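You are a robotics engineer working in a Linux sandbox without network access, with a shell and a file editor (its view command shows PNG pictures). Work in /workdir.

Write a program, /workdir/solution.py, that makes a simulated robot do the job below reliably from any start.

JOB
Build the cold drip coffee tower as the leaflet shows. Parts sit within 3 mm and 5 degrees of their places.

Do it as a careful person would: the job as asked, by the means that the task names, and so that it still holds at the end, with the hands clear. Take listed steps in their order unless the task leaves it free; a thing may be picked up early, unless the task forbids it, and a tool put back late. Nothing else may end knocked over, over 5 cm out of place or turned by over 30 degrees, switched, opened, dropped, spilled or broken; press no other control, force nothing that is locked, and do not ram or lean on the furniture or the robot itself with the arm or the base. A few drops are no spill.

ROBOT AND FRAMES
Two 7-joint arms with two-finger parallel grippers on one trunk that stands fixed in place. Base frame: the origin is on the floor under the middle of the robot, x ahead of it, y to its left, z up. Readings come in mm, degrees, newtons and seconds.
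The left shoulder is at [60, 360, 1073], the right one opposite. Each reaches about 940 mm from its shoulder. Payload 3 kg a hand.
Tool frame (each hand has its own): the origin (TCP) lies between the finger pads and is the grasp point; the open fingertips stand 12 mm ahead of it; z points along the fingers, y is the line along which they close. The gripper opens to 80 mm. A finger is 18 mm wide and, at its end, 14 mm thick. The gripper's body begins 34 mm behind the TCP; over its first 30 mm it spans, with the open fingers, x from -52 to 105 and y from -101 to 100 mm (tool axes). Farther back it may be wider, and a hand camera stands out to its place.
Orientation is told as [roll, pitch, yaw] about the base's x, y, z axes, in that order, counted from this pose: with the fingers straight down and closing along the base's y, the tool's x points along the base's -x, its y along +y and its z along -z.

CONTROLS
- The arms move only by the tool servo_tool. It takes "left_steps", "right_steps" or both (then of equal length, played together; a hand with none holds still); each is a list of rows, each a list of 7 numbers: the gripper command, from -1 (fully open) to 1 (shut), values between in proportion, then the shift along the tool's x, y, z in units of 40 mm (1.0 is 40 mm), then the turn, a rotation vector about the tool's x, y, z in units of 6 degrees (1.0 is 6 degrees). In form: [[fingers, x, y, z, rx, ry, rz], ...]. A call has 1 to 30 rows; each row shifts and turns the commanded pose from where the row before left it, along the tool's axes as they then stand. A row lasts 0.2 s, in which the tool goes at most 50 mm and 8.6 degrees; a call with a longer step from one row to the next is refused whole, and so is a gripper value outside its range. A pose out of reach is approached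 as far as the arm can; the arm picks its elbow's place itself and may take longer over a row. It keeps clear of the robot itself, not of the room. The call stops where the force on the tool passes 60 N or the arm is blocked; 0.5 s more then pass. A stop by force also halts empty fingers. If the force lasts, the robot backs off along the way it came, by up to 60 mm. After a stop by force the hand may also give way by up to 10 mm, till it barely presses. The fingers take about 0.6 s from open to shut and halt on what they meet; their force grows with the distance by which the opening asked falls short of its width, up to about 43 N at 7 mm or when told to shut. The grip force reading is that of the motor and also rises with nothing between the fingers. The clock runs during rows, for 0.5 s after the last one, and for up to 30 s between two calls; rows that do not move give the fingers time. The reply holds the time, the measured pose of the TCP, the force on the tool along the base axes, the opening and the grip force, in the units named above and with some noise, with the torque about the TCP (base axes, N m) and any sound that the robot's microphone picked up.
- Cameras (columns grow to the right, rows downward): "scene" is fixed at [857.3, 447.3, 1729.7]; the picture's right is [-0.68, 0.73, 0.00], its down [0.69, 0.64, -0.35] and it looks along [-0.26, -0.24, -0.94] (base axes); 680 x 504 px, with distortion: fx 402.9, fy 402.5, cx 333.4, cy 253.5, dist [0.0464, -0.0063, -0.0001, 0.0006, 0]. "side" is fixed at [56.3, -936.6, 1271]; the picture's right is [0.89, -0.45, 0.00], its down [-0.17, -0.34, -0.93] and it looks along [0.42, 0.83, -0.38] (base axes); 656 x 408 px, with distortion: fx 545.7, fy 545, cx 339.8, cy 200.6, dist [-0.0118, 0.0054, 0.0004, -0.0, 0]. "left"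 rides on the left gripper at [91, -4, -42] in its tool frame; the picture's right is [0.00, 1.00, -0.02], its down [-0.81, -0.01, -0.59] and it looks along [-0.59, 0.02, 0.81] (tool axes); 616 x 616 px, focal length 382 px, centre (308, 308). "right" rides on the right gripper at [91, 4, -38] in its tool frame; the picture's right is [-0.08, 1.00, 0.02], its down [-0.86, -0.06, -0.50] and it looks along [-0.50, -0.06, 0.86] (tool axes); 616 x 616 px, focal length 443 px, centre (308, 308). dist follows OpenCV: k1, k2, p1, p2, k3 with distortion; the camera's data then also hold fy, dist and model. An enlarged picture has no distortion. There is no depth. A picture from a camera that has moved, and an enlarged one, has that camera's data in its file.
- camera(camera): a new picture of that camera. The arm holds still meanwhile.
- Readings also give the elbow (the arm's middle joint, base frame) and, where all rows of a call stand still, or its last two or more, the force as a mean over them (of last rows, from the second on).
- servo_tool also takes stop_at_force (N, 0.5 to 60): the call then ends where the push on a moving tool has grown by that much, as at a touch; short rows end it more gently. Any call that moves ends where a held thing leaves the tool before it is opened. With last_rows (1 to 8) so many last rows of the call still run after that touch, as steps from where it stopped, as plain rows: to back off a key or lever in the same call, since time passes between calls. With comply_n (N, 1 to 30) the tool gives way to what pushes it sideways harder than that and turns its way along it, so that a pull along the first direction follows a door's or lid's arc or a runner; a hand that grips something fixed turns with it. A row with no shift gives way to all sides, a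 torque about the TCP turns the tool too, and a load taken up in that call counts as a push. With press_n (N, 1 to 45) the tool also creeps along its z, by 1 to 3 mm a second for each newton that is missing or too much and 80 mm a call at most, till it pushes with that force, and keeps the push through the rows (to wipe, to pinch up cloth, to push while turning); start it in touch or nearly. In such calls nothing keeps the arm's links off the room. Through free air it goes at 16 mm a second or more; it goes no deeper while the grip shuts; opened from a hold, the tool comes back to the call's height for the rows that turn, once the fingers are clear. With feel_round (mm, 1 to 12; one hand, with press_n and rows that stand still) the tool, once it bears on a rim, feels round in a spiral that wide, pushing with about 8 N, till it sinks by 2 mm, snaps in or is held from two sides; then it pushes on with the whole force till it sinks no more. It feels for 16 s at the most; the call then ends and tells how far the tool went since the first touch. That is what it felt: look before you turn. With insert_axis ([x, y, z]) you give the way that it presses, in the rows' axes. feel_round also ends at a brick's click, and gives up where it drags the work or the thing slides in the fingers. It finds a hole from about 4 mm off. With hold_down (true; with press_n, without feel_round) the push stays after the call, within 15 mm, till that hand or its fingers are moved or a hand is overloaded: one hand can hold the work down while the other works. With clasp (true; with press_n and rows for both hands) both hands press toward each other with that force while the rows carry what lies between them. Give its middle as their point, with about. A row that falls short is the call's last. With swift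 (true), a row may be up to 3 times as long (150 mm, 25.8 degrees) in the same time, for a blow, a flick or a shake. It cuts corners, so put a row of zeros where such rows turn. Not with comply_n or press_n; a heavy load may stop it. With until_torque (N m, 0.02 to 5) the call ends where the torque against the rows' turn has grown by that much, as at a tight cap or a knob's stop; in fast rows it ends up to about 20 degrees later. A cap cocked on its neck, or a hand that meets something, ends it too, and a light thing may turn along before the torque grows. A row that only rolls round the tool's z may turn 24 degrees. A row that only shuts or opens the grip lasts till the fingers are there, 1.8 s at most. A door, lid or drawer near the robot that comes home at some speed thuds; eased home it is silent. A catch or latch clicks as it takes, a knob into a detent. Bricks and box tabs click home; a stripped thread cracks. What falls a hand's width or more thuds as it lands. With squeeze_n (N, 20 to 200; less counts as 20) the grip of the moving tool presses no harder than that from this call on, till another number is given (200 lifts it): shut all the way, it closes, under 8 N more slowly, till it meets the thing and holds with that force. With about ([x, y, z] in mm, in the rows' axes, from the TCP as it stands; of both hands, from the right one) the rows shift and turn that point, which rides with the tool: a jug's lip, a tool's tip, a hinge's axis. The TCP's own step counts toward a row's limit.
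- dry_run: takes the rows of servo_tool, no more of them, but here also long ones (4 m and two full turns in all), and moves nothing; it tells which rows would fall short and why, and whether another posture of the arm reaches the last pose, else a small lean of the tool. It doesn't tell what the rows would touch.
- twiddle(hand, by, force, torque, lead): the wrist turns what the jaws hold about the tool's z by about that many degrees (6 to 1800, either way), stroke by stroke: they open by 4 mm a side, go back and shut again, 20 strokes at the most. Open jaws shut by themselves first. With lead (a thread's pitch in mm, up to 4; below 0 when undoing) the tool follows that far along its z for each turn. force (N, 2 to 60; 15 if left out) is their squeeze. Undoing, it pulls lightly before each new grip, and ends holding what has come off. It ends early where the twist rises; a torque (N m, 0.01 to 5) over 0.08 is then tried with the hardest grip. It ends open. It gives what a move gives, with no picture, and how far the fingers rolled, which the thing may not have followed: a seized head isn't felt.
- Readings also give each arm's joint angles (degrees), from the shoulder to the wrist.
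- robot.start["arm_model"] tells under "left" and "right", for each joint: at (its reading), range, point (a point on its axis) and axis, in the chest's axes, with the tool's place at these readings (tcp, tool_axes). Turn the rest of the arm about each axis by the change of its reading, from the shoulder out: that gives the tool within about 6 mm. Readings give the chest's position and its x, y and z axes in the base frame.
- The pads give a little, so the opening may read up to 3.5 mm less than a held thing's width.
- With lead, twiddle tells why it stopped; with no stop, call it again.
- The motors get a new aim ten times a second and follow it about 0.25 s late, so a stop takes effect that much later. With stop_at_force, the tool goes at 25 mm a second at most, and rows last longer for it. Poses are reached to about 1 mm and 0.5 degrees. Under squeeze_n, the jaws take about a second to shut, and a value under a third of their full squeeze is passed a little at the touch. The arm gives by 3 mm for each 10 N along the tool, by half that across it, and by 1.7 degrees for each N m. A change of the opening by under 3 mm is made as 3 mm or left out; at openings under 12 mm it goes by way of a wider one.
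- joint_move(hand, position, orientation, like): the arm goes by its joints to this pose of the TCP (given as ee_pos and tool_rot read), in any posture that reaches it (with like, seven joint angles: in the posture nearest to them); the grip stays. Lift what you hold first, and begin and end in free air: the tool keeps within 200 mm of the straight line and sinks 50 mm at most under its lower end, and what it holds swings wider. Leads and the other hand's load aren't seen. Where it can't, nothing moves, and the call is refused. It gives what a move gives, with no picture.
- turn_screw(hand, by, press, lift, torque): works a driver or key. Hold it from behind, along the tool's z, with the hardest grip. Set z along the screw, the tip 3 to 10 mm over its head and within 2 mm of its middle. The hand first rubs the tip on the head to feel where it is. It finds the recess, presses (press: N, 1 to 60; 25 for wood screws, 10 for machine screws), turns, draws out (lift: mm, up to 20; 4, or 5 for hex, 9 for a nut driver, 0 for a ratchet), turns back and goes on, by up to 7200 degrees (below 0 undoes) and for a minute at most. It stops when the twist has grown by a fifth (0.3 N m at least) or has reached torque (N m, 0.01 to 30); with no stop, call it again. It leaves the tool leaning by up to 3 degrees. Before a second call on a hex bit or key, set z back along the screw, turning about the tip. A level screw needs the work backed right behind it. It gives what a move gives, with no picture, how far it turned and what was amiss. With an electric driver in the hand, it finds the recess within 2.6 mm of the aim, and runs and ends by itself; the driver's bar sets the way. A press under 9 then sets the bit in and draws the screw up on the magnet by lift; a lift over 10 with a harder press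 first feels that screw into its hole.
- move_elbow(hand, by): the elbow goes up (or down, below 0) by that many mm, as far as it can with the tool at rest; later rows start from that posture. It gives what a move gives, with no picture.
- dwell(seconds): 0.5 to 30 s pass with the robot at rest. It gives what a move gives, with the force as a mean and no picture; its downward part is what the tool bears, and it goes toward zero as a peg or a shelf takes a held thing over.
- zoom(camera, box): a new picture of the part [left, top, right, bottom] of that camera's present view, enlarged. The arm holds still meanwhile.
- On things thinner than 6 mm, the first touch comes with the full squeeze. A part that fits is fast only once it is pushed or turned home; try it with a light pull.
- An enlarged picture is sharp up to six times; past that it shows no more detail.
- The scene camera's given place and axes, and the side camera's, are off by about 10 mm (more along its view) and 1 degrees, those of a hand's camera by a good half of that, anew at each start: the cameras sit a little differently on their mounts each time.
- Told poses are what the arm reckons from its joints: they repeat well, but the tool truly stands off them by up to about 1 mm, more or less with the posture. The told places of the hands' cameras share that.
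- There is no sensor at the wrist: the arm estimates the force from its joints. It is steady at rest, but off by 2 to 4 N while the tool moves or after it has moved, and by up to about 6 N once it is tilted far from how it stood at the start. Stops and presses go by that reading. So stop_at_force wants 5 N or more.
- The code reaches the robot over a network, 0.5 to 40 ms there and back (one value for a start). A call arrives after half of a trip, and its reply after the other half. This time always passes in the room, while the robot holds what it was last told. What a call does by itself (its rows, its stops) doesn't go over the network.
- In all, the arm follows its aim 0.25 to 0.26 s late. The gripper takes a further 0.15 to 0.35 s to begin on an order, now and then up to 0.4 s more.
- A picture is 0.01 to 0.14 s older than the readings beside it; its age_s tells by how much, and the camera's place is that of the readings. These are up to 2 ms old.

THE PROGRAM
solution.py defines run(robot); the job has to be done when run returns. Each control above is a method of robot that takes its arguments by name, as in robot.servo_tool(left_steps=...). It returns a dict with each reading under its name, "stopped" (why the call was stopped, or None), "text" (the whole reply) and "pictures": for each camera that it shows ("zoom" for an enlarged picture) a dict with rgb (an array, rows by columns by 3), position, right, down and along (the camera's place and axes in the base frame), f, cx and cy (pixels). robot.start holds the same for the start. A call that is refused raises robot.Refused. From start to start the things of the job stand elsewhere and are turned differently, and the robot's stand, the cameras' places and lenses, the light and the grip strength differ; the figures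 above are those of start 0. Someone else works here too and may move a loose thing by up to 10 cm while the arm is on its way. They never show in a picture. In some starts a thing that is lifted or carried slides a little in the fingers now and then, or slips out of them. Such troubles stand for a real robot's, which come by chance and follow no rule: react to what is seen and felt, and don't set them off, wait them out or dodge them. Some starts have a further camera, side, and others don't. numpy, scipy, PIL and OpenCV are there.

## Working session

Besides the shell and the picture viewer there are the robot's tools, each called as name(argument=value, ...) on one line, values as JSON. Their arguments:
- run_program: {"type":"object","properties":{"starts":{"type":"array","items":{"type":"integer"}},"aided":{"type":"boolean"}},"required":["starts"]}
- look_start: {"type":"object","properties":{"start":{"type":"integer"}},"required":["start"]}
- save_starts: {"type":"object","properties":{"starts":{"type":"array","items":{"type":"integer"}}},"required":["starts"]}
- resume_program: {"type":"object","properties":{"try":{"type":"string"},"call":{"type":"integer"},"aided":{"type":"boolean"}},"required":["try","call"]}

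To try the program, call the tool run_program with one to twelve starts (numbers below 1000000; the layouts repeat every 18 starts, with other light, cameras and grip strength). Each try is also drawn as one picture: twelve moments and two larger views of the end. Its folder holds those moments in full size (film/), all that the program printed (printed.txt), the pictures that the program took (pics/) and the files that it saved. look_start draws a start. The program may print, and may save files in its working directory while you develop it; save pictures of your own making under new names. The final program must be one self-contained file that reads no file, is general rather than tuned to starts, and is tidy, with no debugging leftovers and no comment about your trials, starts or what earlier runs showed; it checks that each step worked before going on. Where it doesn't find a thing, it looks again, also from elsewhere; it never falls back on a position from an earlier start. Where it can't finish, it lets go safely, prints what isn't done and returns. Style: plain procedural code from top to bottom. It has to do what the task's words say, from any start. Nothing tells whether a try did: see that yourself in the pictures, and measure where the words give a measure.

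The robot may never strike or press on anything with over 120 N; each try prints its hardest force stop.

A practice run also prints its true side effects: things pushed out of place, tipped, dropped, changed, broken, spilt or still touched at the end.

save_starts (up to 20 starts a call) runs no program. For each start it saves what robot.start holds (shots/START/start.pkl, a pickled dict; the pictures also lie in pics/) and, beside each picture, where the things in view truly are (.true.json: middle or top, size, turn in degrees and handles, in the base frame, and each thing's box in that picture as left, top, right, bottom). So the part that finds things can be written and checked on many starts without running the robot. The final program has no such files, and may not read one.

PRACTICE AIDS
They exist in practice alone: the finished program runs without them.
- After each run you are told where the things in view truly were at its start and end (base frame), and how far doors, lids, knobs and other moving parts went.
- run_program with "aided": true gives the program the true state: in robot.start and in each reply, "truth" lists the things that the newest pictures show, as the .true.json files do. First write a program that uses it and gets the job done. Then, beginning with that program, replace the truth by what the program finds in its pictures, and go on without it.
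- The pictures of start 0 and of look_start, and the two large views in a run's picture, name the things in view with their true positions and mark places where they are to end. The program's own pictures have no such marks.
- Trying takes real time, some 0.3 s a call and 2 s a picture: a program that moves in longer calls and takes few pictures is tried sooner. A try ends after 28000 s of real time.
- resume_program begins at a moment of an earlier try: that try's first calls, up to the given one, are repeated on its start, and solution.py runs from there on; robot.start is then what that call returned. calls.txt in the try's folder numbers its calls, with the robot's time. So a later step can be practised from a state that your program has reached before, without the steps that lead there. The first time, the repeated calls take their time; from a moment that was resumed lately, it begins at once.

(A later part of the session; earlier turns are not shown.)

View /workdir/v/f.png

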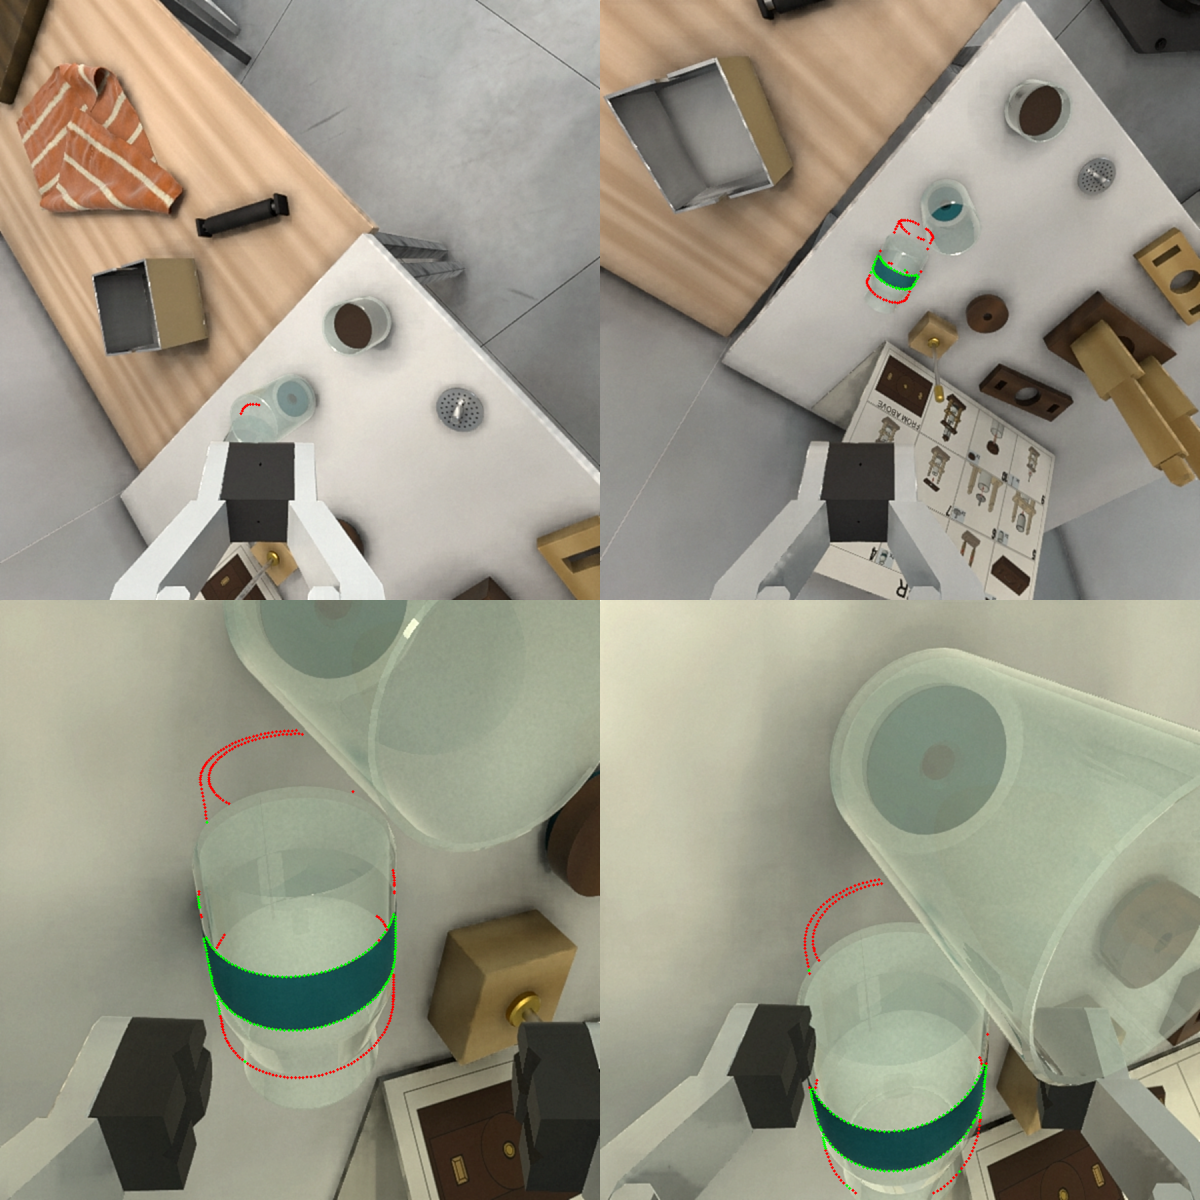

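```bash
cd /workdir && wc -l src/*.py && cat build.sh
```

```text
  230 src/1_shapes.py
  210 src/2_vision.py
  229 src/3_survey.py
  270 src/4_arms.py
  251 src/5_plan.py
  123 src/6_moves.py
  154 src/7_sight.py
  205 src/8_job.py
   90 src/dev.py
   43 src/x_base.py
   33 src/x_kin.py
 1838 total
#!/bin/bash
cd /workdir; cat src/[0-9]_*.py > solution.py; [ "$1" = final ] || cat src/dev.py >> solution.py; python3 -c "import solution" && wc -l solution.py
```

```bash
cd /workdir && cat src/0*.py src/1_shapes.py src/2_vision.py 2>/dev/null
```

```text
"""Build the cold drip coffee tower.

The hand cameras survey the table and calibrate themselves, and a model of each part is fitted to
the edges in their pictures. Each part is then taken with a grasp that is free and within reach both
on the table and at the tower, measured in the fingers against its seat, lowered with a force guard
and checked in its place. Lengths are in mm, angles in degrees, and poses are 4 x 4 matrices.
"""
import itertools
from types import SimpleNamespace

import cv2
import numpy as np
from scipy import ndimage
from scipy.optimize import least_squares
from scipy.sparse.csgraph import dijkstra
from scipy.spatial import cKDTree
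from scipy.spatial.transform import Rotation

# ---------------------------------------------------------------------------------------------
# Poses
# ---------------------------------------------------------------------------------------------

UP = np.array([0.0, 0.0, 1.0])


def frame(rotation, position):
    pose = np.eye(4)
    pose[:3, :3], pose[:3, 3] = rotation, position
    return pose


def shift(x=0.0, y=0.0, z=0.0):
    return frame(np.eye(3), (x, y, z))


def turn(x=0.0, y=0.0, z=0.0):
    """The pose of a rotation vector."""
    return frame(Rotation.from_rotvec([x, y, z], degrees=True).as_matrix(), 0.0)


def inverse(pose):
    return np.linalg.inv(pose)


def apply(pose, points):
    """Points (n x 3) taken through a pose, or through a stack of poses."""
    return np.asarray(points, float) @ np.swapaxes(pose[..., :3, :3], -1, -2) + pose[..., None, :3, 3]


def length(vectors):
    vectors = np.asarray(vectors)
    return np.sqrt(np.einsum("...i,...i", vectors, vectors))


def unit(vectors):
    return vectors / (length(vectors)[..., None] + 1e-12)


def turn_between(a, b):
    """The rotation vector from pose a to pose b, in the axes of a."""
    return Rotation.from_matrix(a[:3, :3].T @ b[:3, :3]).as_rotvec(degrees=True)


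def lean(pose):
    """The angle between a pose's z axis and the vertical."""
    return np.degrees(np.arccos(np.clip(pose[..., 2, 2], -1, 1)))


# ---------------------------------------------------------------------------------------------
# The kit. Each shape stands as in the tower, with its origin in the middle of its underside.
# Widths and heights are proportions: their two scales are measured in the survey.
# ---------------------------------------------------------------------------------------------

def box(half_x, half_y, low, high, stuff=None, holes=(), x=0.0, bevel=0.0):
    return SimpleNamespace(round=False, a=half_x, b=half_y, low=low, high=high, stuff=stuff, holes=holes, x=x,
                           bevel=bevel)


def drum(radius, low, high, stuff=None, holes=()):
    return SimpleNamespace(**{**vars(box(radius, radius, low, high, stuff, holes)), "round": True})


SLOT = 58.0


def slots(half_y, low, high):
    return [box(6.5, half_y, low, high, x=side * SLOT) for side in (-1, 1)]


SHAPES = {
    "base": [box(85, 55, 2, 28, "dark", slots(20.5, 6, 28) + [drum(30.5, 23, 28)], bevel=1), box(70, 40, 0, 2)],
    "upright": [box(6, 20, 0, 23, "pale", bevel=1.5), box(6, 30, 20.2, 114.7, "pale", bevel=1),
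                box(6, 17, 111, 211, "pale", bevel=2.5), box(6, 10, 206, 231, "pale", bevel=3)],
    "carafe": [drum(29.8, 1, 50, "glass", [drum(27.5, 4, 50)]), drum(30.3, 22, 42, "teal", [drum(29.9, 22, 42)]),
               drum(28.5, 50, 58, "blur"), drum(26, 58, 67, "blur"), drum(23.7, 67, 86.5, "glass", [drum(21.5, 67, 86.5)])],
    "pale shelf": [box(80, 30, 0, 14, "pale", slots(17.5, 0, 14) + [drum(19.5, 0, 14)], bevel=1)],
    "grounds glass": [drum(19, 0.5, 15.5, "teal"), drum(27, 12, 62, "glass", [drum(24.5, 15, 62)]),
                      drum(24.2, 15.5, 42, "coffee")],
    "shower screen": [drum(22.4, 0.3, 2.7, "sieve"), drum(3.5, 2.7, 28, "steel")],
    "dark shelf": [box(80, 30, 0, 14, "dark", slots(10.5, 0, 14) + [drum(22.5, 0, 14)], bevel=1)],
    "water tank": [drum(22, 0.5, 16, "teal", [drum(5.5, 0.5, 16)]), drum(31, 12, 88, "glass", [drum(28.3, 15, 88)])],
    "drip valve": [drum(2, 0, 9, "brass"), drum(5, 9, 24, "brass"), drum(9, 24, 28, "brass"), drum(3, 28, 108, "steel"),
                   drum(6, 108, 127.3, "brass")],
    "tank lid": [drum(27.5, 0.5, 7, "teal", [drum(6.8, 0.5, 7)]), drum(31, 7, 19, "dark", [drum(6.8, 7, 19)])],
    "valve holder": [box(27.5, 27.5, 0, 28, "pale", [drum(5.5, 4, 28)], bevel=1)],
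}

# Colours, as multiples of the colour of the table top.
COLOURS = {"pale": (1.3, 0.98, 0.55), "dark": (0.5, 0.33, 0.27), "teal": (0.12, 0.6, 0.62),
           "coffee": (0.38, 0.26, 0.23), "brass": (1.3, 0.98, 0.25), "glass": (1.1, 1.25, 1.23),
           "steel": (1.1, 1.1, 1.1), "sieve": (0.9, 0.9, 0.9), "pad": (0.3, 0.3, 0.3), "finger": (1.05, 1.05, 1.05)}
CLEARNESS = {"glass": 0.45, "blur": np.nan}

# All that is known of the robot and the room. It is filled anew by each run.
W = SimpleNamespace()


def scaled(solid, wide, tall):
    return SimpleNamespace(round=solid.round, a=solid.a * wide, b=solid.b * wide, x=solid.x * wide,
                           low=solid.low * tall, high=solid.high * tall, stuff=solid.stuff, bevel=solid.bevel * wide,
                           holes=[scaled(hole, wide, tall) for hole in solid.holes])


def thing(solids, pose, kind=None):
    return SimpleNamespace(solids=solids, pose=pose, kind=kind)


def part(kind, pose):
    return thing([scaled(solid, W.wide, W.tall) for solid in SHAPES[kind]], pose, kind)


def moved(item, pose):
    return thing(item.solids, pose, item.kind)


def ball(item):
    """The middle and radius of a sphere round a thing."""
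    low, high = min(s.low for s in item.solids), max(s.high for s in item.solids)
    across = max(s.a if s.round else np.hypot(s.a, s.b) for s in item.solids)
    return item.pose[:3, 3] + item.pose[:3, 2] * (low + high) / 2, np.hypot(across, (high - low) / 2)


def solid_distance(solid, points):
    """Signed distances from points, in the solid's frame, to the solid."""
    x, y = points[..., 0] - solid.x, points[..., 1]
    gaps = [abs(points[..., 2] - (solid.low + solid.high) / 2) - (solid.high - solid.low) / 2]
    gaps += [np.hypot(x, y) - solid.a] if solid.round else [abs(x) - solid.a, abs(y) - solid.b]
    result = np.sqrt(sum(np.maximum(gap, 0) ** 2 for gap in gaps)) + np.minimum(np.max(gaps, axis=0), 0)
    for hole in solid.holes:
        if hole.a > 15 and hole.low == solid.low and not solid.round:
            result = np.maximum(result, hole.a - np.hypot(x, y))
    return result


def ray_span(solid, eye, rays):
    """Where rays from the eye enter and leave a solid, its holes aside. They miss where enter >= leave."""
    eye, half_z = eye - (solid.x, 0, (solid.low + solid.high) / 2), (solid.high - solid.low) / 2
    slabs, enter, leave = [(UP, half_z)], -np.inf, np.inf
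    if solid.round:
        flat = rays[:, 0] ** 2 + rays[:, 1] ** 2
        middle = -(rays[:, :2] @ eye[:2]) / flat
        half = np.sqrt(np.maximum(middle ** 2 - (eye[:2] @ eye[:2] - solid.a ** 2) / flat, 0))
        enter, leave = middle - half, middle + half
    else:
        for axis, half in zip(np.eye(3), (solid.a, solid.b)):
            slabs += [(axis, half)] + [(axis + side * UP, half + half_z - solid.bevel) for side in (-1, 1) if solid.bevel]
    for normal, half in slabs:
        speed = rays @ normal
        middle, spread = -(eye @ normal) / speed, abs(half / speed)
        enter, leave = np.maximum(enter, middle - spread), np.minimum(leave, middle + spread)
    return np.maximum(enter, 0), leave


def render(items, eye, rays):
    """The depth of the first opaque hit along each ray and the colour to expect there (nan if unknown)."""
    depth, colour, panes = np.full(len(rays), np.inf), np.ones((len(rays), 3)), []
    for item in items:
        middle, radius = ball(item)
        near = np.flatnonzero(length(middle - eye) ** 2 - (rays @ (middle - eye)) ** 2 < radius ** 2)
        local_eye, local_rays = (eye - item.pose[:3, 3]) @ item.pose[:3, :3], rays[near] @ item.pose[:3, :3] + 1e-9
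        for solid in item.solids if len(near) else ():
            enter, leave = ray_span(solid, local_eye, local_rays)
            hit, far_wall, light = enter, leave, np.ones(len(near))
            for hole in solid.holes:
                start, end = ray_span(hole, local_eye, local_rays)
                into = (start < end) & (start < enter + 1e-4)
                hit, far_wall = np.where(into, end, hit), np.where(start < end, end, enter)
                if hole.a < 10 and solid.stuff != "teal":
                    light[into & (end > enter + 4)] = 0.4
            if solid.stuff in CLEARNESS:
                for wall in (np.where(hit == enter, enter, leave), far_wall):
                    panes.append((near, np.where(wall < leave - 1e-4, wall, np.inf), solid.stuff))
                continue
            in_front, met = enter < depth[near], hit < np.minimum(leave - 1e-4, depth[near])
            depth[near[met]], colour[near[met]] = hit[met], COLOURS.get(solid.stuff, np.nan)
            colour[near[in_front]] *= light[in_front, None]
    for near, wall, stuff in panes:
        behind = near[wall < depth[near]]
        colour[behind] = CLEARNESS[stuff] * (colour[behind] - COLOURS["glass"]) + COLOURS["glass"]
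    return depth, colour


def outline(solid, eye, spacing):
    """Points and directions along the edges and contours of a solid and its holes, in its frame."""
    points, ways, lines = [], [], []
    if solid.round:
        angles = np.linspace(0, 2 * np.pi, int(2 * np.pi * solid.a / spacing) + 8, endpoint=False)
        for z in (solid.low, solid.high):
            points.append(np.c_[solid.a * np.cos(angles), solid.a * np.sin(angles), np.full(len(angles), z)])
            ways.append(np.c_[-np.sin(angles), np.cos(angles), 0 * angles])
        spread = np.arccos(min(1.0, solid.a / (np.hypot(eye[0], eye[1]) + 1e-9)))
        angles = np.arctan2(eye[1], eye[0]) + np.array([-spread, spread])
        corners = solid.a * np.c_[np.cos(angles), np.sin(angles)]
    else:
        for inset in sorted({solid.bevel, 0.0}, reverse=True):
            corners = np.array([(-1, -1), (1, -1), (1, 1), (-1, 1)]) * (solid.a - inset, solid.b - inset) + (solid.x, 0)
            levels = solid.low + solid.bevel - inset, solid.high - solid.bevel + inset
            lines += [((*corners[k - 1], z), (*corners[k], z)) for k in range(4) for z in levels]
    lines += [((*corner, solid.low + solid.bevel), (*corner, solid.high - solid.bevel)) for corner in corners]
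    for start, end in np.array(lines, float):
        count = int(length(end - start) / spacing) + 1
        points.append(start + ((np.arange(count) + 0.5) / count)[:, None] * (end - start))
        ways.append(np.tile(unit(end - start), (count, 1)))
    for hole in solid.holes:
        hole_points, hole_ways = outline(hole, eye, spacing)
        points.append(hole_points)
        ways.append(hole_ways)
    return np.vstack(points), np.vstack(ways)


# ---------------------------------------------------------------------------------------------
# Pictures, and fitting shapes to their edges
# ---------------------------------------------------------------------------------------------

# Brightness counts for less than the two colour differences, because shadows change it.
FEATURES = np.array([[0.12, 0.12, 0.12], [1.0, -1.0, 0.0], [0.0, 1.0, -1.0]], np.float32)


def camera_pose(picture):
    axes = np.array([picture["right"], picture["down"], picture["along"]], float).T
    return frame(Rotation.from_matrix(axes).as_matrix(), picture["position"])


def mount(hand):
    """The pose of a hand's camera in its tool frame."""
    return shift(*W.trim[hand][:3]) @ turn(*W.trim[hand][3:6]) @ W.told_mount[hand]


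def sag(hand, angles):
    """For rows of joint readings, how the tool stands off its told pose through the joints' small offsets."""
    poses = forward(hand, np.vstack([angles, angles + W.trim[hand][6:]]))[0]
    return inverse(poses[:len(angles)]) @ poses[len(angles):]


def pose_views(views):
    """Set where the views were truly taken from."""
    for hand in {view.camera for view in views}:
        own = [view for view in views if view.camera == hand]
        for view, pose in zip(own, sag(hand, np.array([view.angles for view in own])) @ mount(hand)):
            view.pose = view.tool @ pose


def make_view(picture, camera):
    """A picture with where it was taken from and the parts of the robot that may hide things in it."""
    view = SimpleNamespace(rgb=np.asarray(picture["rgb"]), camera=camera, f=picture["f"],
                           centre=np.array([picture["cx"], picture["cy"]]) - 0.5)
    if camera in HANDS:
        view.angles, view.tool = angles_now(camera), camera_pose(picture) @ inverse(W.told_mount[camera])
        view.blinds = robot_now(other(camera)) + robot_now(camera)[-9:-2]
        pose_views([view])
    else:
        view.pose, view.blinds = W.scene, robot_now("left") + robot_now("right")
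    return view


def project(view, points):
    local = (points - view.pose[:3, 3]) @ view.pose[:3, :3]
    return local[..., :2] / np.maximum(local[..., 2:], 1e-3) * view.f + view.centre


def rays_through(view, pixels):
    return unit(np.c_[(pixels - view.centre) / view.f, np.ones(len(pixels))] @ view.pose[:3, :3].T)


def in_picture(view, pixels, margin=0):
    return ((pixels >= margin) & (pixels <= np.array(view.rgb.shape[1::-1]) - 1 - margin)).all(axis=-1)


def sample(image, pixels):
    pixels = np.clip(pixels, -1, 4000).astype(np.float32)
    return cv2.remap(image, pixels[..., 0], pixels[..., 1], cv2.INTER_LINEAR, borderMode=cv2.BORDER_REPLICATE)


def features(view):
    """How each pixel differs from the table's colour."""
    if not hasattr(view, "features"):
        view.features = (view.rgb / W.white[view.camera] - 1).astype(np.float32) @ FEATURES.T
    return view.features


def expected_edges(view, items, others):
    """The points on the things where the view should show an edge: place, pixel, normal and colour step.

    Pale wood that stands up from the table may be in deep shade, so it has darker steps as well.
    """
    eye, points, ways, stuffs = view.pose[:3, 3], [], [], []
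    for item in items:
        spacing = max(0.8, 4 * length(ball(item)[0] - eye) / view.f)
        for solid in item.solids:
            local, way = outline(solid, (eye - item.pose[:3, 3]) @ item.pose[:3, :3], spacing)
            points.append(apply(item.pose, local))
            ways.append(way @ item.pose[:3, :3].T)
            stuffs += [str(solid.stuff)] * len(local)
    keep = in_picture(view, project(view, np.vstack(points)), 5)
    points, ways, stuffs = np.vstack(points)[keep], np.vstack(ways)[keep], np.array(stuffs)[keep]
    pixels = project(view, points)
    normals = unit(project(view, points + 0.1 * ways) - pixels)[:, ::-1] * (1, -1)
    beside = np.vstack([pixels + offset * normals for offset in (-2.5, -0.25, 0.25, 2.5)])
    depth, colour = render([*items, *others, *view.blinds], eye, rays_through(view, beside))
    depth, colour = depth.reshape(4, -1), (colour @ FEATURES.T).reshape(4, -1, 3)
    step = colour[2] - colour[1]
    alone = length(colour[1] - colour[0]) + length(colour[3] - colour[2]) < 0.5 * length(step)
    keep = alone & (length(step) > 0.03) & (np.maximum(depth[1], depth[2]) > length(points - eye) - 1)
    shade = np.where((depth[1] < depth[2])[:, None], colour[1], -colour[2])
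    shade *= ((stuffs == "pale") & (points[:, 2] > W.table + 22))[:, None]
    return SimpleNamespace(points=points[keep], pixels=pixels[keep], normals=normals[keep],
                           steps=np.array([(step + share * shade)[keep] for share in (0, 0.55, 0.8)]),
                           shiny=np.isin(stuffs[keep], ("steel", "sieve")))


def edge_strengths(view, edges, reach):
    """For each edge point and each pixel offset along its normal, the share of its colour step seen there."""
    offsets = np.arange(-reach, reach + 1)[None, :, None]
    across = edges.pixels[:, None] + offsets * edges.normals[:, None]
    along = edges.normals[:, None, ::-1] * (1, -1)
    profile = sum(sample(features(view), across + k * along) for k in (-1.5, 0, 1.5)) / 3
    slope = 4.0 * ndimage.gaussian_filter1d(profile, 1.1, axis=1, order=1)
    size = length(edges.steps)[..., None]
    seen = np.einsum("nlc,knc->knl", slope, edges.steps) / size
    strength = (seen * np.abs(seen) / np.maximum(size, 0.12)).max(axis=0) / (length(slope) + 1e-6)
    strength[edges.shiny] = abs(slope[edges.shiny, :, 0]) / 0.09
    return np.maximum(strength, 0) * in_picture(view, across, 1)


def measure_edges(views, items, others, pivot, spread):
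    """Edge strengths in all views, with how far each edge moves for each of the fit's unknowns."""
    found = []
    for view in views:
        edges = expected_edges(view, items, others)
        if len(edges.points):
            seen = apply(inverse(view.pose), edges.points)
            pull = np.c_[edges.normals, -(edges.normals * seen[:, :2]).sum(axis=1) / seen[:, 2]]
            pull = (pull * view.f / seen[:, 2:]) @ view.pose[:3, :3].T
            arms, local = apply(inverse(pivot), edges.points), pull @ pivot[:3, :3]
            stretch = apply(inverse(items[0].pose), edges.points) * (pull @ items[0].pose[:3, :3])
            slopes = np.c_[local, np.radians(np.cross(arms, local)), stretch[:, :2].sum(axis=1), stretch[:, 2]]
            found.append((view, edges, slopes))
    if not found:
        return None
    slopes = np.vstack([entry[2] for entry in found])
    reach = int(np.clip(np.percentile(2.5 * length(slopes * spread) + length(slopes[:, :3]), 90), 6, 140))
    weights = np.concatenate([np.clip(length(edges.steps[0]) / 0.25, 0.3, 1) for _, edges, _ in found])
    return np.vstack([edge_strengths(view, edges, reach) for view, edges, _ in found]), slopes, weights


def search_edges(strength, slopes, weights, spread):
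    """The change of the unknowns that lays most edge points on edges, by a narrowing random search."""
    pick = W.random.permutation(len(slopes))[:400]
    score, slopes = (np.minimum(strength[pick], 0.6) * weights[pick, None]).astype(np.float32), slopes[pick]
    reach, rows = score.shape[1] // 2, np.arange(len(pick))
    best, scatter = np.zeros((1, len(spread))), 1.0
    for _ in range(8):
        blur = 0.15 * scatter * np.median(length(slopes * spread))
        soft = ndimage.gaussian_filter1d(ndimage.maximum_filter1d(score, 1 + 2 * int(blur), axis=1), blur + 0.5, axis=1)
        tries = best[W.random.integers(len(best), size=900)] + scatter * W.random.normal(size=(900, len(spread)))
        tries = np.vstack([best, tries * (spread > 1e-6)])
        columns = np.clip(np.rint((tries * spread) @ slopes.T).astype(int) + reach, 0, 2 * reach)
        merit = soft[rows, columns].mean(axis=1) * (1 - 0.01 * (tries ** 2).sum(axis=1))
        best, scatter = tries[np.argsort(-merit)[:20]], 0.6 * scatter
    return best[0] * spread


def edge_offsets(strength):
    """The offset of the nearest clear edge from each edge point, and whether there is one."""
    reach, rows = strength.shape[1] // 2, np.arange(len(strength))
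    inner = strength[:, 1:-1]
    peaks = inner * (inner >= strength[:, :-2]) * (inner > strength[:, 2:])
    column = np.argmax(peaks / (1 + (np.arange(1 - reach, reach) / 3.0) ** 2), axis=1)
    before, top, after = (strength[rows, column + k] for k in range(3))
    fine = np.clip(0.5 * (after - before) / np.maximum(2 * top - before - after, 1e-6), -1, 1)
    return column + 1 - reach + fine, peaks[rows, column] > 0.22


def motion_of(change, pivot):
    return pivot @ shift(*change[:3]) @ turn(*change[3:6]) @ inverse(pivot)


def fit(views, items, others, spread, pivot=None):
    """Move things together, as one body, onto their edges in the views.

    spread is how far they may be off: shifts and turns in the pivot's axes and, if given, changes of the two
    scales. Returns the fitted things, the change, the share of their edges that was seen, and the normal
    equations that these edges set for the change.
    """
    spread = np.r_[spread, np.zeros(8 - len(spread))] + 1e-9
    pivot = shift(*ball(items[0])[0]) if pivot is None else pivot
    result = SimpleNamespace(items=items, share=0.0, count=0, change=np.zeros(8))
    for searched in (1.0, 0.2, 0.0, 0.0):
        measured = measure_edges(views, result.items, others, pivot, searched * spread)
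        if measured is None:
            return SimpleNamespace(items=items, share=0.0, count=0, change=np.zeros(8))
        strength, slopes, weights = measured
        if searched:
            result.change += search_edges(strength, slopes, weights, searched * spread)
        else:
            offsets, clear = edge_offsets(strength)
            noise = np.hypot(0.5, 0.25 * length(slopes[:, :3]))
            slopes, wanted = slopes / noise[:, None], (offsets + slopes @ result.change) / noise
            for _ in range(6):
                misses = wanted - slopes @ result.change
                trust = 0.2 * weights * clear / (1 + misses ** 2 / 2) ** 2
                result.normal, result.pull = slopes.T @ (trust[:, None] * slopes), slopes.T @ (trust * wanted)
                result.change = np.linalg.solve(result.normal + np.diag(spread ** -2.0), result.pull)
            result.share, result.count = np.average(clear & (abs(misses) < 2.2), weights=weights), len(weights)
        result.items = [thing([scaled(solid, *(1 + result.change[6:])) for solid in item.solids],
                              motion_of(result.change, pivot) @ item.pose, item.kind) for item in items]
    return result


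def best_fit(views, items, others, spread, pivot=None):
    """A fit within the usual spread or, where that leaves edges unseen, a clearly better one from farther off."""
    best = fit(views, items, others, spread, pivot)
    for widening in (3, 7):
        if best.share < 0.6:
            far = fit(views, items, others, np.where(np.array(spread) > 1.5, widening, 1) * spread, pivot)
            far = fit(views, far.items, others, spread, pivot)
            best = far if far.share > best.share + 0.1 and far.count > 0.6 * best.count else best
    return best
```

```bash
cd /workdir && cat src/3_survey.py
```

```text
# ---------------------------------------------------------------------------------------------
# Making sense of the survey: cameras, table, leaflet and parts
# ---------------------------------------------------------------------------------------------

HANDS = ("left", "right")
SIDES = {"left": 1, "right": -1}
CELL = 2.5
MAP = np.stack(np.meshgrid(np.arange(440, 1040, CELL), np.arange(-520, 820, CELL), indexing="ij"), axis=-1)

# The height at which a standing part shows best from above, and the turn after which it looks the same.
PLAN_VIEWS = {"base": (28, 180), "pale shelf": (14, 180), "dark shelf": (14, 180), "valve holder": (28, 90),
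              "carafe": (32, 0), "grounds glass": (42, 0), "shower screen": (2, 0), "water tank": (14, 0),
              "drip valve": (26, 0), "tank lid": (19, 0)}


def crossings(views, seen_by, rays):
    """For pairs of rays from two views each: by how much they miss each other, where, and how far away."""
    poses = np.array([view.pose for view in views])[seen_by]
    first, second = np.einsum("nkij,nkj->kni", poses[..., :3, :3], rays)
    between, normal = poses[:, 1, :3, 3] - poses[:, 0, :3, 3], np.cross(first, second)
    size = length(normal) + 1e-9
    depth = (np.cross(between, second) * normal).sum(axis=1) / size ** 2
    return (normal * between).sum(axis=1) / size, poses[:, 0, :3, 3] + first * depth[:, None], depth


def match_views(views):
    """Marks seen in two views, mostly those on the leaflet: the views' numbers and the rays in their frames."""
    sift, marks, seen_by, rays = cv2.SIFT_create(contrastThreshold=0.03), [], [], []
    for number, view in enumerate(views):
        grey = cv2.cvtColor(view.rgb, cv2.COLOR_RGB2GRAY)
        keys, codes = sift.detectAndCompute(cv2.convertScaleAbs(grey, alpha=130 / max(np.median(grey), 1)), None)
        if len(keys) > 1:
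            pixels = np.array([key.pt for key in keys]) - 0.25
            marks.append((number, rays_through(view, pixels) @ view.pose[:3, :3], codes))
    for (a, rays_a, codes_a), (b, rays_b, codes_b) in itertools.combinations(marks, 2):
        for best, second in cv2.BFMatcher().knnMatch(codes_a, codes_b, k=2):
            if best.distance < 0.72 * second.distance:
                seen_by.append((a, b))
                rays.append((rays_a[best.queryIdx], rays_b[best.trainIdx]))
    seen_by, rays = np.array(seen_by), np.array(rays)
    miss, _, depth = crossings(views, seen_by, rays)
    good = (abs(miss) < 30) & (depth > 180) & (depth < 1000)
    return seen_by[good], rays[good]


def make_rays_meet(views, matches, free, tolerances):
    """Adjust the free trims (camera shift, camera turn, joint offsets) until matched rays meet."""
    stiffness = np.tile(np.repeat([0.003, 0.01, 0.7], [3, 3, 7])[free], 2)

    def misses(values):
        W.trim["left"][free], W.trim["right"][free] = values.reshape(2, -1)
        pose_views(views)
        return np.r_[crossings(views, *matches)[0], np.tile(stiffness * values, 100)]

    for tolerance in tolerances:
        values = np.concatenate([W.trim[hand][free] for hand in HANDS])
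        misses(least_squares(misses, values, loss="cauchy", f_scale=tolerance, max_nfev=12).x)


def sight_fingers(views, hand):
    """Shift a camera on its mount so that it sees its own finger pads where they are."""
    pieces = [(box(9, 2, -6, 12), 1), (box(8.5, 3.25, -5.4, 10.2, "pad"), 6.25),
              (box(8.5, 2.5, -5.4, 10.2, "finger"), 12), (box(9.5, 9, -25, -5.5), 16.5)]
    half = W.reply[hand + "_gripper_width"] / 2
    tips = [thing([solid], shift(y=side * (half + y))) for side in (-1, 1) for solid, y in pieces]
    own = [SimpleNamespace(**{**vars(view), "pose": mount(hand), "blinds": []}) for view in views if view.camera == hand]
    result = fit(own, tips, [], [2, 2, 2, 0.2, 0.2, 0.2], np.eye(4))
    if result.share > 0.6:
        W.trim[hand][:3] -= result.change[:3]


def calibrate(views):
    """Find how each camera sits on its hand and how each joint is off. Returns the places of the marks used."""
    W.white = {hand: np.median([view.rgb[::4, ::4] for view in views if view.camera == hand], axis=(0, 1, 2))
               for hand in HANDS}
    matches = match_views(views)
    make_rays_meet(views, matches, slice(0, 6), (4.0, 1.2))
    make_rays_meet(views, matches, slice(0, 12), (0.5,))
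    for hand in HANDS:
        sight_fingers(views, hand)
    make_rays_meet(views, matches, slice(3, 12), (0.8, 0.4))
    miss, points, _ = crossings(views, *matches)
    return points[abs(miss) < 0.8]


def find_leaflet(marks):
    """A slab round the leaflet, from the plane that holds most of the marks above the table."""
    marks = marks[abs(marks[:, 2] - W.table - 180) < 160]
    trios = marks[W.random.integers(len(marks), size=(200, 3))]
    normals = np.cross(trios[:, 1] - trios[:, 0], trios[:, 2] - trios[:, 0])
    on_plane = abs(np.einsum("tnc,tc->tn", marks - trios[:, :1], normals)) < 2.5 * length(normals)[:, None]
    marks = marks[on_plane[on_plane.sum(axis=1).argmax()]]
    marks = marks[cKDTree(marks).query(marks, [12])[0][:, 0] < 45]
    normal = np.linalg.svd(marks - marks.mean(axis=0), full_matrices=False)[2][2]
    normal *= np.sign(normal[0])
    across = unit(np.cross(UP, normal))
    pose = frame(np.c_[normal, across, np.cross(normal, across)], marks.mean(axis=0))
    local = apply(inverse(pose), marks)
    (_, right, low), (_, left, high) = local.min(axis=0), local.max(axis=0)
    return thing([box(50, (left - right) / 2 + 20, low - 60, high + 25, x=50)], pose @ shift(y=(left + right) / 2))


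def on_level(cells, height):
    return np.concatenate([cells, np.full((*cells.shape[:-1], 1), height)], axis=-1)


def unblinded(view, pixels):
    """Whether pixels lie in the picture and off the robot's own hands."""
    if not hasattr(view, "free"):
        rows, columns = np.mgrid[0:view.rgb.shape[0] + 4:4, 0:view.rgb.shape[1] + 4:4]
        depth, _ = render(view.blinds, view.pose[:3, 3], rays_through(view, np.c_[columns.ravel(), rows.ravel()]))
        view.free = ndimage.minimum_filter(np.isinf(depth).reshape(rows.shape), 3).astype(np.float32)
    return in_picture(view, pixels) & (sample(view.free, pixels / 4) > 0.99)


def plan_layers(views, points, image_of=features):
    """What each view shows at points of a level grid, and which of them it sees."""
    pixels = [project(view, points) for view in views]
    return (np.array([sample(image_of(view), at) for view, at in zip(views, pixels)]),
            np.array([unblinded(view, at) for view, at in zip(views, pixels)], np.float32))


def plan_picture(layers, seen):
    weights = seen.reshape(seen.shape + (1,) * (layers.ndim - seen.ndim))
    return (layers * weights).sum(axis=0) / np.maximum(weights.sum(axis=0), 1)


def find_table(views):
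    """Set the table's colour in each camera and, from where the flat parts agree in all views, its rough height."""
    cells, eye_height = MAP[40:170:2, 180:400:2], np.mean([view.pose[2, 3] for view in views])
    heights, discord = eye_height - np.arange(260, 600, 3.0), []
    for height in heights:
        layers, seen = plan_layers(views, on_level(cells, height))
        mean, shared = plan_picture(layers, seen), seen * (seen.sum(axis=0) > 2)
        discord.append((length(layers - mean) ** 2 * shared).sum() / (length(layers) ** 2 * shared).sum())
    W.table = heights[np.argmin(discord)] - 12
    for hand in HANDS:
        own = [view for view in views if view.camera == hand]
        layers, seen = plan_layers(own, on_level(cells, W.table), lambda view: view.rgb)
        colours = layers[seen > 0].astype(float)
        tint = colours / W.white[hand]
        W.white[hand] = np.median(colours[np.ptp(tint, axis=1) < 0.15 * tint.mean(axis=1)], axis=0)
    for view in views:
        del view.features


def speckle(view):
    """Small dark dots, as on the shower screen."""
    grey = cv2.GaussianBlur(np.log(view.rgb.mean(axis=2, dtype=np.float32) + 8), (0, 0), 0.7)
    ring = cv2.circle(np.zeros((7, 7), np.uint8), (3, 3), 3, 1)
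    return np.clip(cv2.erode(grey, ring) - grey - 0.04, 0, 0.15)


def resting(kind, side=0):
    """A part at the origin of the table, standing as in the tower or turned onto its side or head."""
    item = part(kind, turn(y=side))
    points = apply(item.pose, np.vstack([outline(solid, UP, 2.0)[0] for solid in item.solids]))
    middle = ball(item)[0]
    return moved(item, shift(-middle[0], -middle[1], W.table - points[:, 2].min()) @ item.pose)


def likeness(picture, item, height):
    """How much each cell of a plan picture looks like the middle of the thing, from 0 to 1."""
    half = int(ball(item)[1] / CELL) + 4
    cells = CELL * np.stack(np.mgrid[-half:half + 1, -half:half + 1], axis=-1)
    points, pattern, body = on_level(cells, height).reshape(-1, 3), 0.0, False
    for eye in np.array([(-250, -150, 420), (-250, 150, 420), (-80, 0, 420)]) + height * UP:
        colour = np.nan_to_num(render([item], eye, unit(points - eye))[1], nan=1.1).reshape(*cells.shape[:2], 3)
        pattern, body = pattern + (colour - 1) @ FEATURES.T / 3, body | (colour != 1).any(axis=2)
    mask = ndimage.binary_fill_holes(ndimage.binary_dilation(body, iterations=3))

    def mean(image, kernel):
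        return cv2.filter2D(image, -1, (kernel / mask.sum()).astype(np.float32))

    common = sum(mean(picture[..., k], pattern[..., k]) for k in range(3))
    level, power = mean(picture, mask), mean(length(picture) ** 2, mask)
    own_level, own_power = pattern[mask].mean(axis=0), np.mean(length(pattern[mask]) ** 2)
    own_variance = own_power - own_level @ own_level
    same_colour = common / np.sqrt((power + 0.2 * own_power) * own_power)
    same_form = (common - level @ own_level) / np.sqrt((power - length(level) ** 2 + 0.2 * own_variance) * own_variance)
    return np.maximum(same_colour, 0) * np.maximum(same_form, 0)


def candidates(views, kind, others, side=0, count=3):
    """The likeliest poses of a part on the table, clear of the other things."""
    item = resting(kind, side)
    height, period = (2 * (ball(item)[0][2] - W.table), 360) if side else PLAN_VIEWS[kind]
    points = on_level(MAP, W.table + height * (1 if side else W.tall))
    yaws = np.arange(0, max(period, 1), 6.0)
    if kind == "shower screen":
        yaws = yaws[:1]
        scores = [cv2.GaussianBlur(plan_picture(*plan_layers(views, points, speckle)), (0, 0), 12 / CELL)]
    else:
        picture = plan_picture(*plan_layers(views, points))
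        scores = [likeness(picture, moved(item, turn(z=yaw) @ item.pose), points[0, 0, 2]) for yaw in yaws]
    score, best_yaw, floor = np.max(scores, axis=0), np.argmax(scores, axis=0), on_level(MAP, W.table + 5)
    for other in others:
        near = length(floor - ball(other)[0]) < ball(other)[1] + 20
        local = apply(inverse(other.pose), floor[near])
        score[near] *= np.min([solid_distance(solid, local) for solid in other.solids], axis=0) > 8
    found = []
    for _ in range(count):
        cell = np.unravel_index(np.argmax(score), score.shape)
        found.append(moved(item, shift(*MAP[cell]) @ turn(z=yaws[best_yaw[cell]]) @ item.pose))
        score[length(MAP - MAP[cell]) < 35] = -1
    return found


def sliding(kind, across, turning):
    """The spread of a thing that can only slide and turn on the table."""
    return [across, across, 0, 0, 0, 0 if SHAPES[kind][0].round else turning]


def locate(views, kind, others, side=0):
    """The best fit of a part anywhere on the table."""
    spread = [6, 6, 0, 0, 0, 4] if side else sliding(kind, 6, 4)
    fits = [fit(views, [item], others, spread) for item in candidates(views, kind, others, side)]
    return max(fits, key=lambda result: result.share * min(result.count, 40))


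def measure_kit(views):
    """Set the kit's two scales and the table's height from an upright and the pale shelf."""
    W.wide = W.tall = 1.0
    for kind, side, scales in (("upright", 90, (0.08, 0.08)), ("pale shelf", 0, (0.04, 0)), ("upright", 90, (0, 0.03))):
        fits = [fit(views, [item], [], [7, 7, 3, 0, 0, 3, *scales]) for item in candidates(views, kind, [], side)]
        change = max(fits, key=lambda result: result.share).change
        W.table, W.wide, W.tall = W.table + change[2], W.wide * (1 + change[6]), W.tall * (1 + change[7])
```

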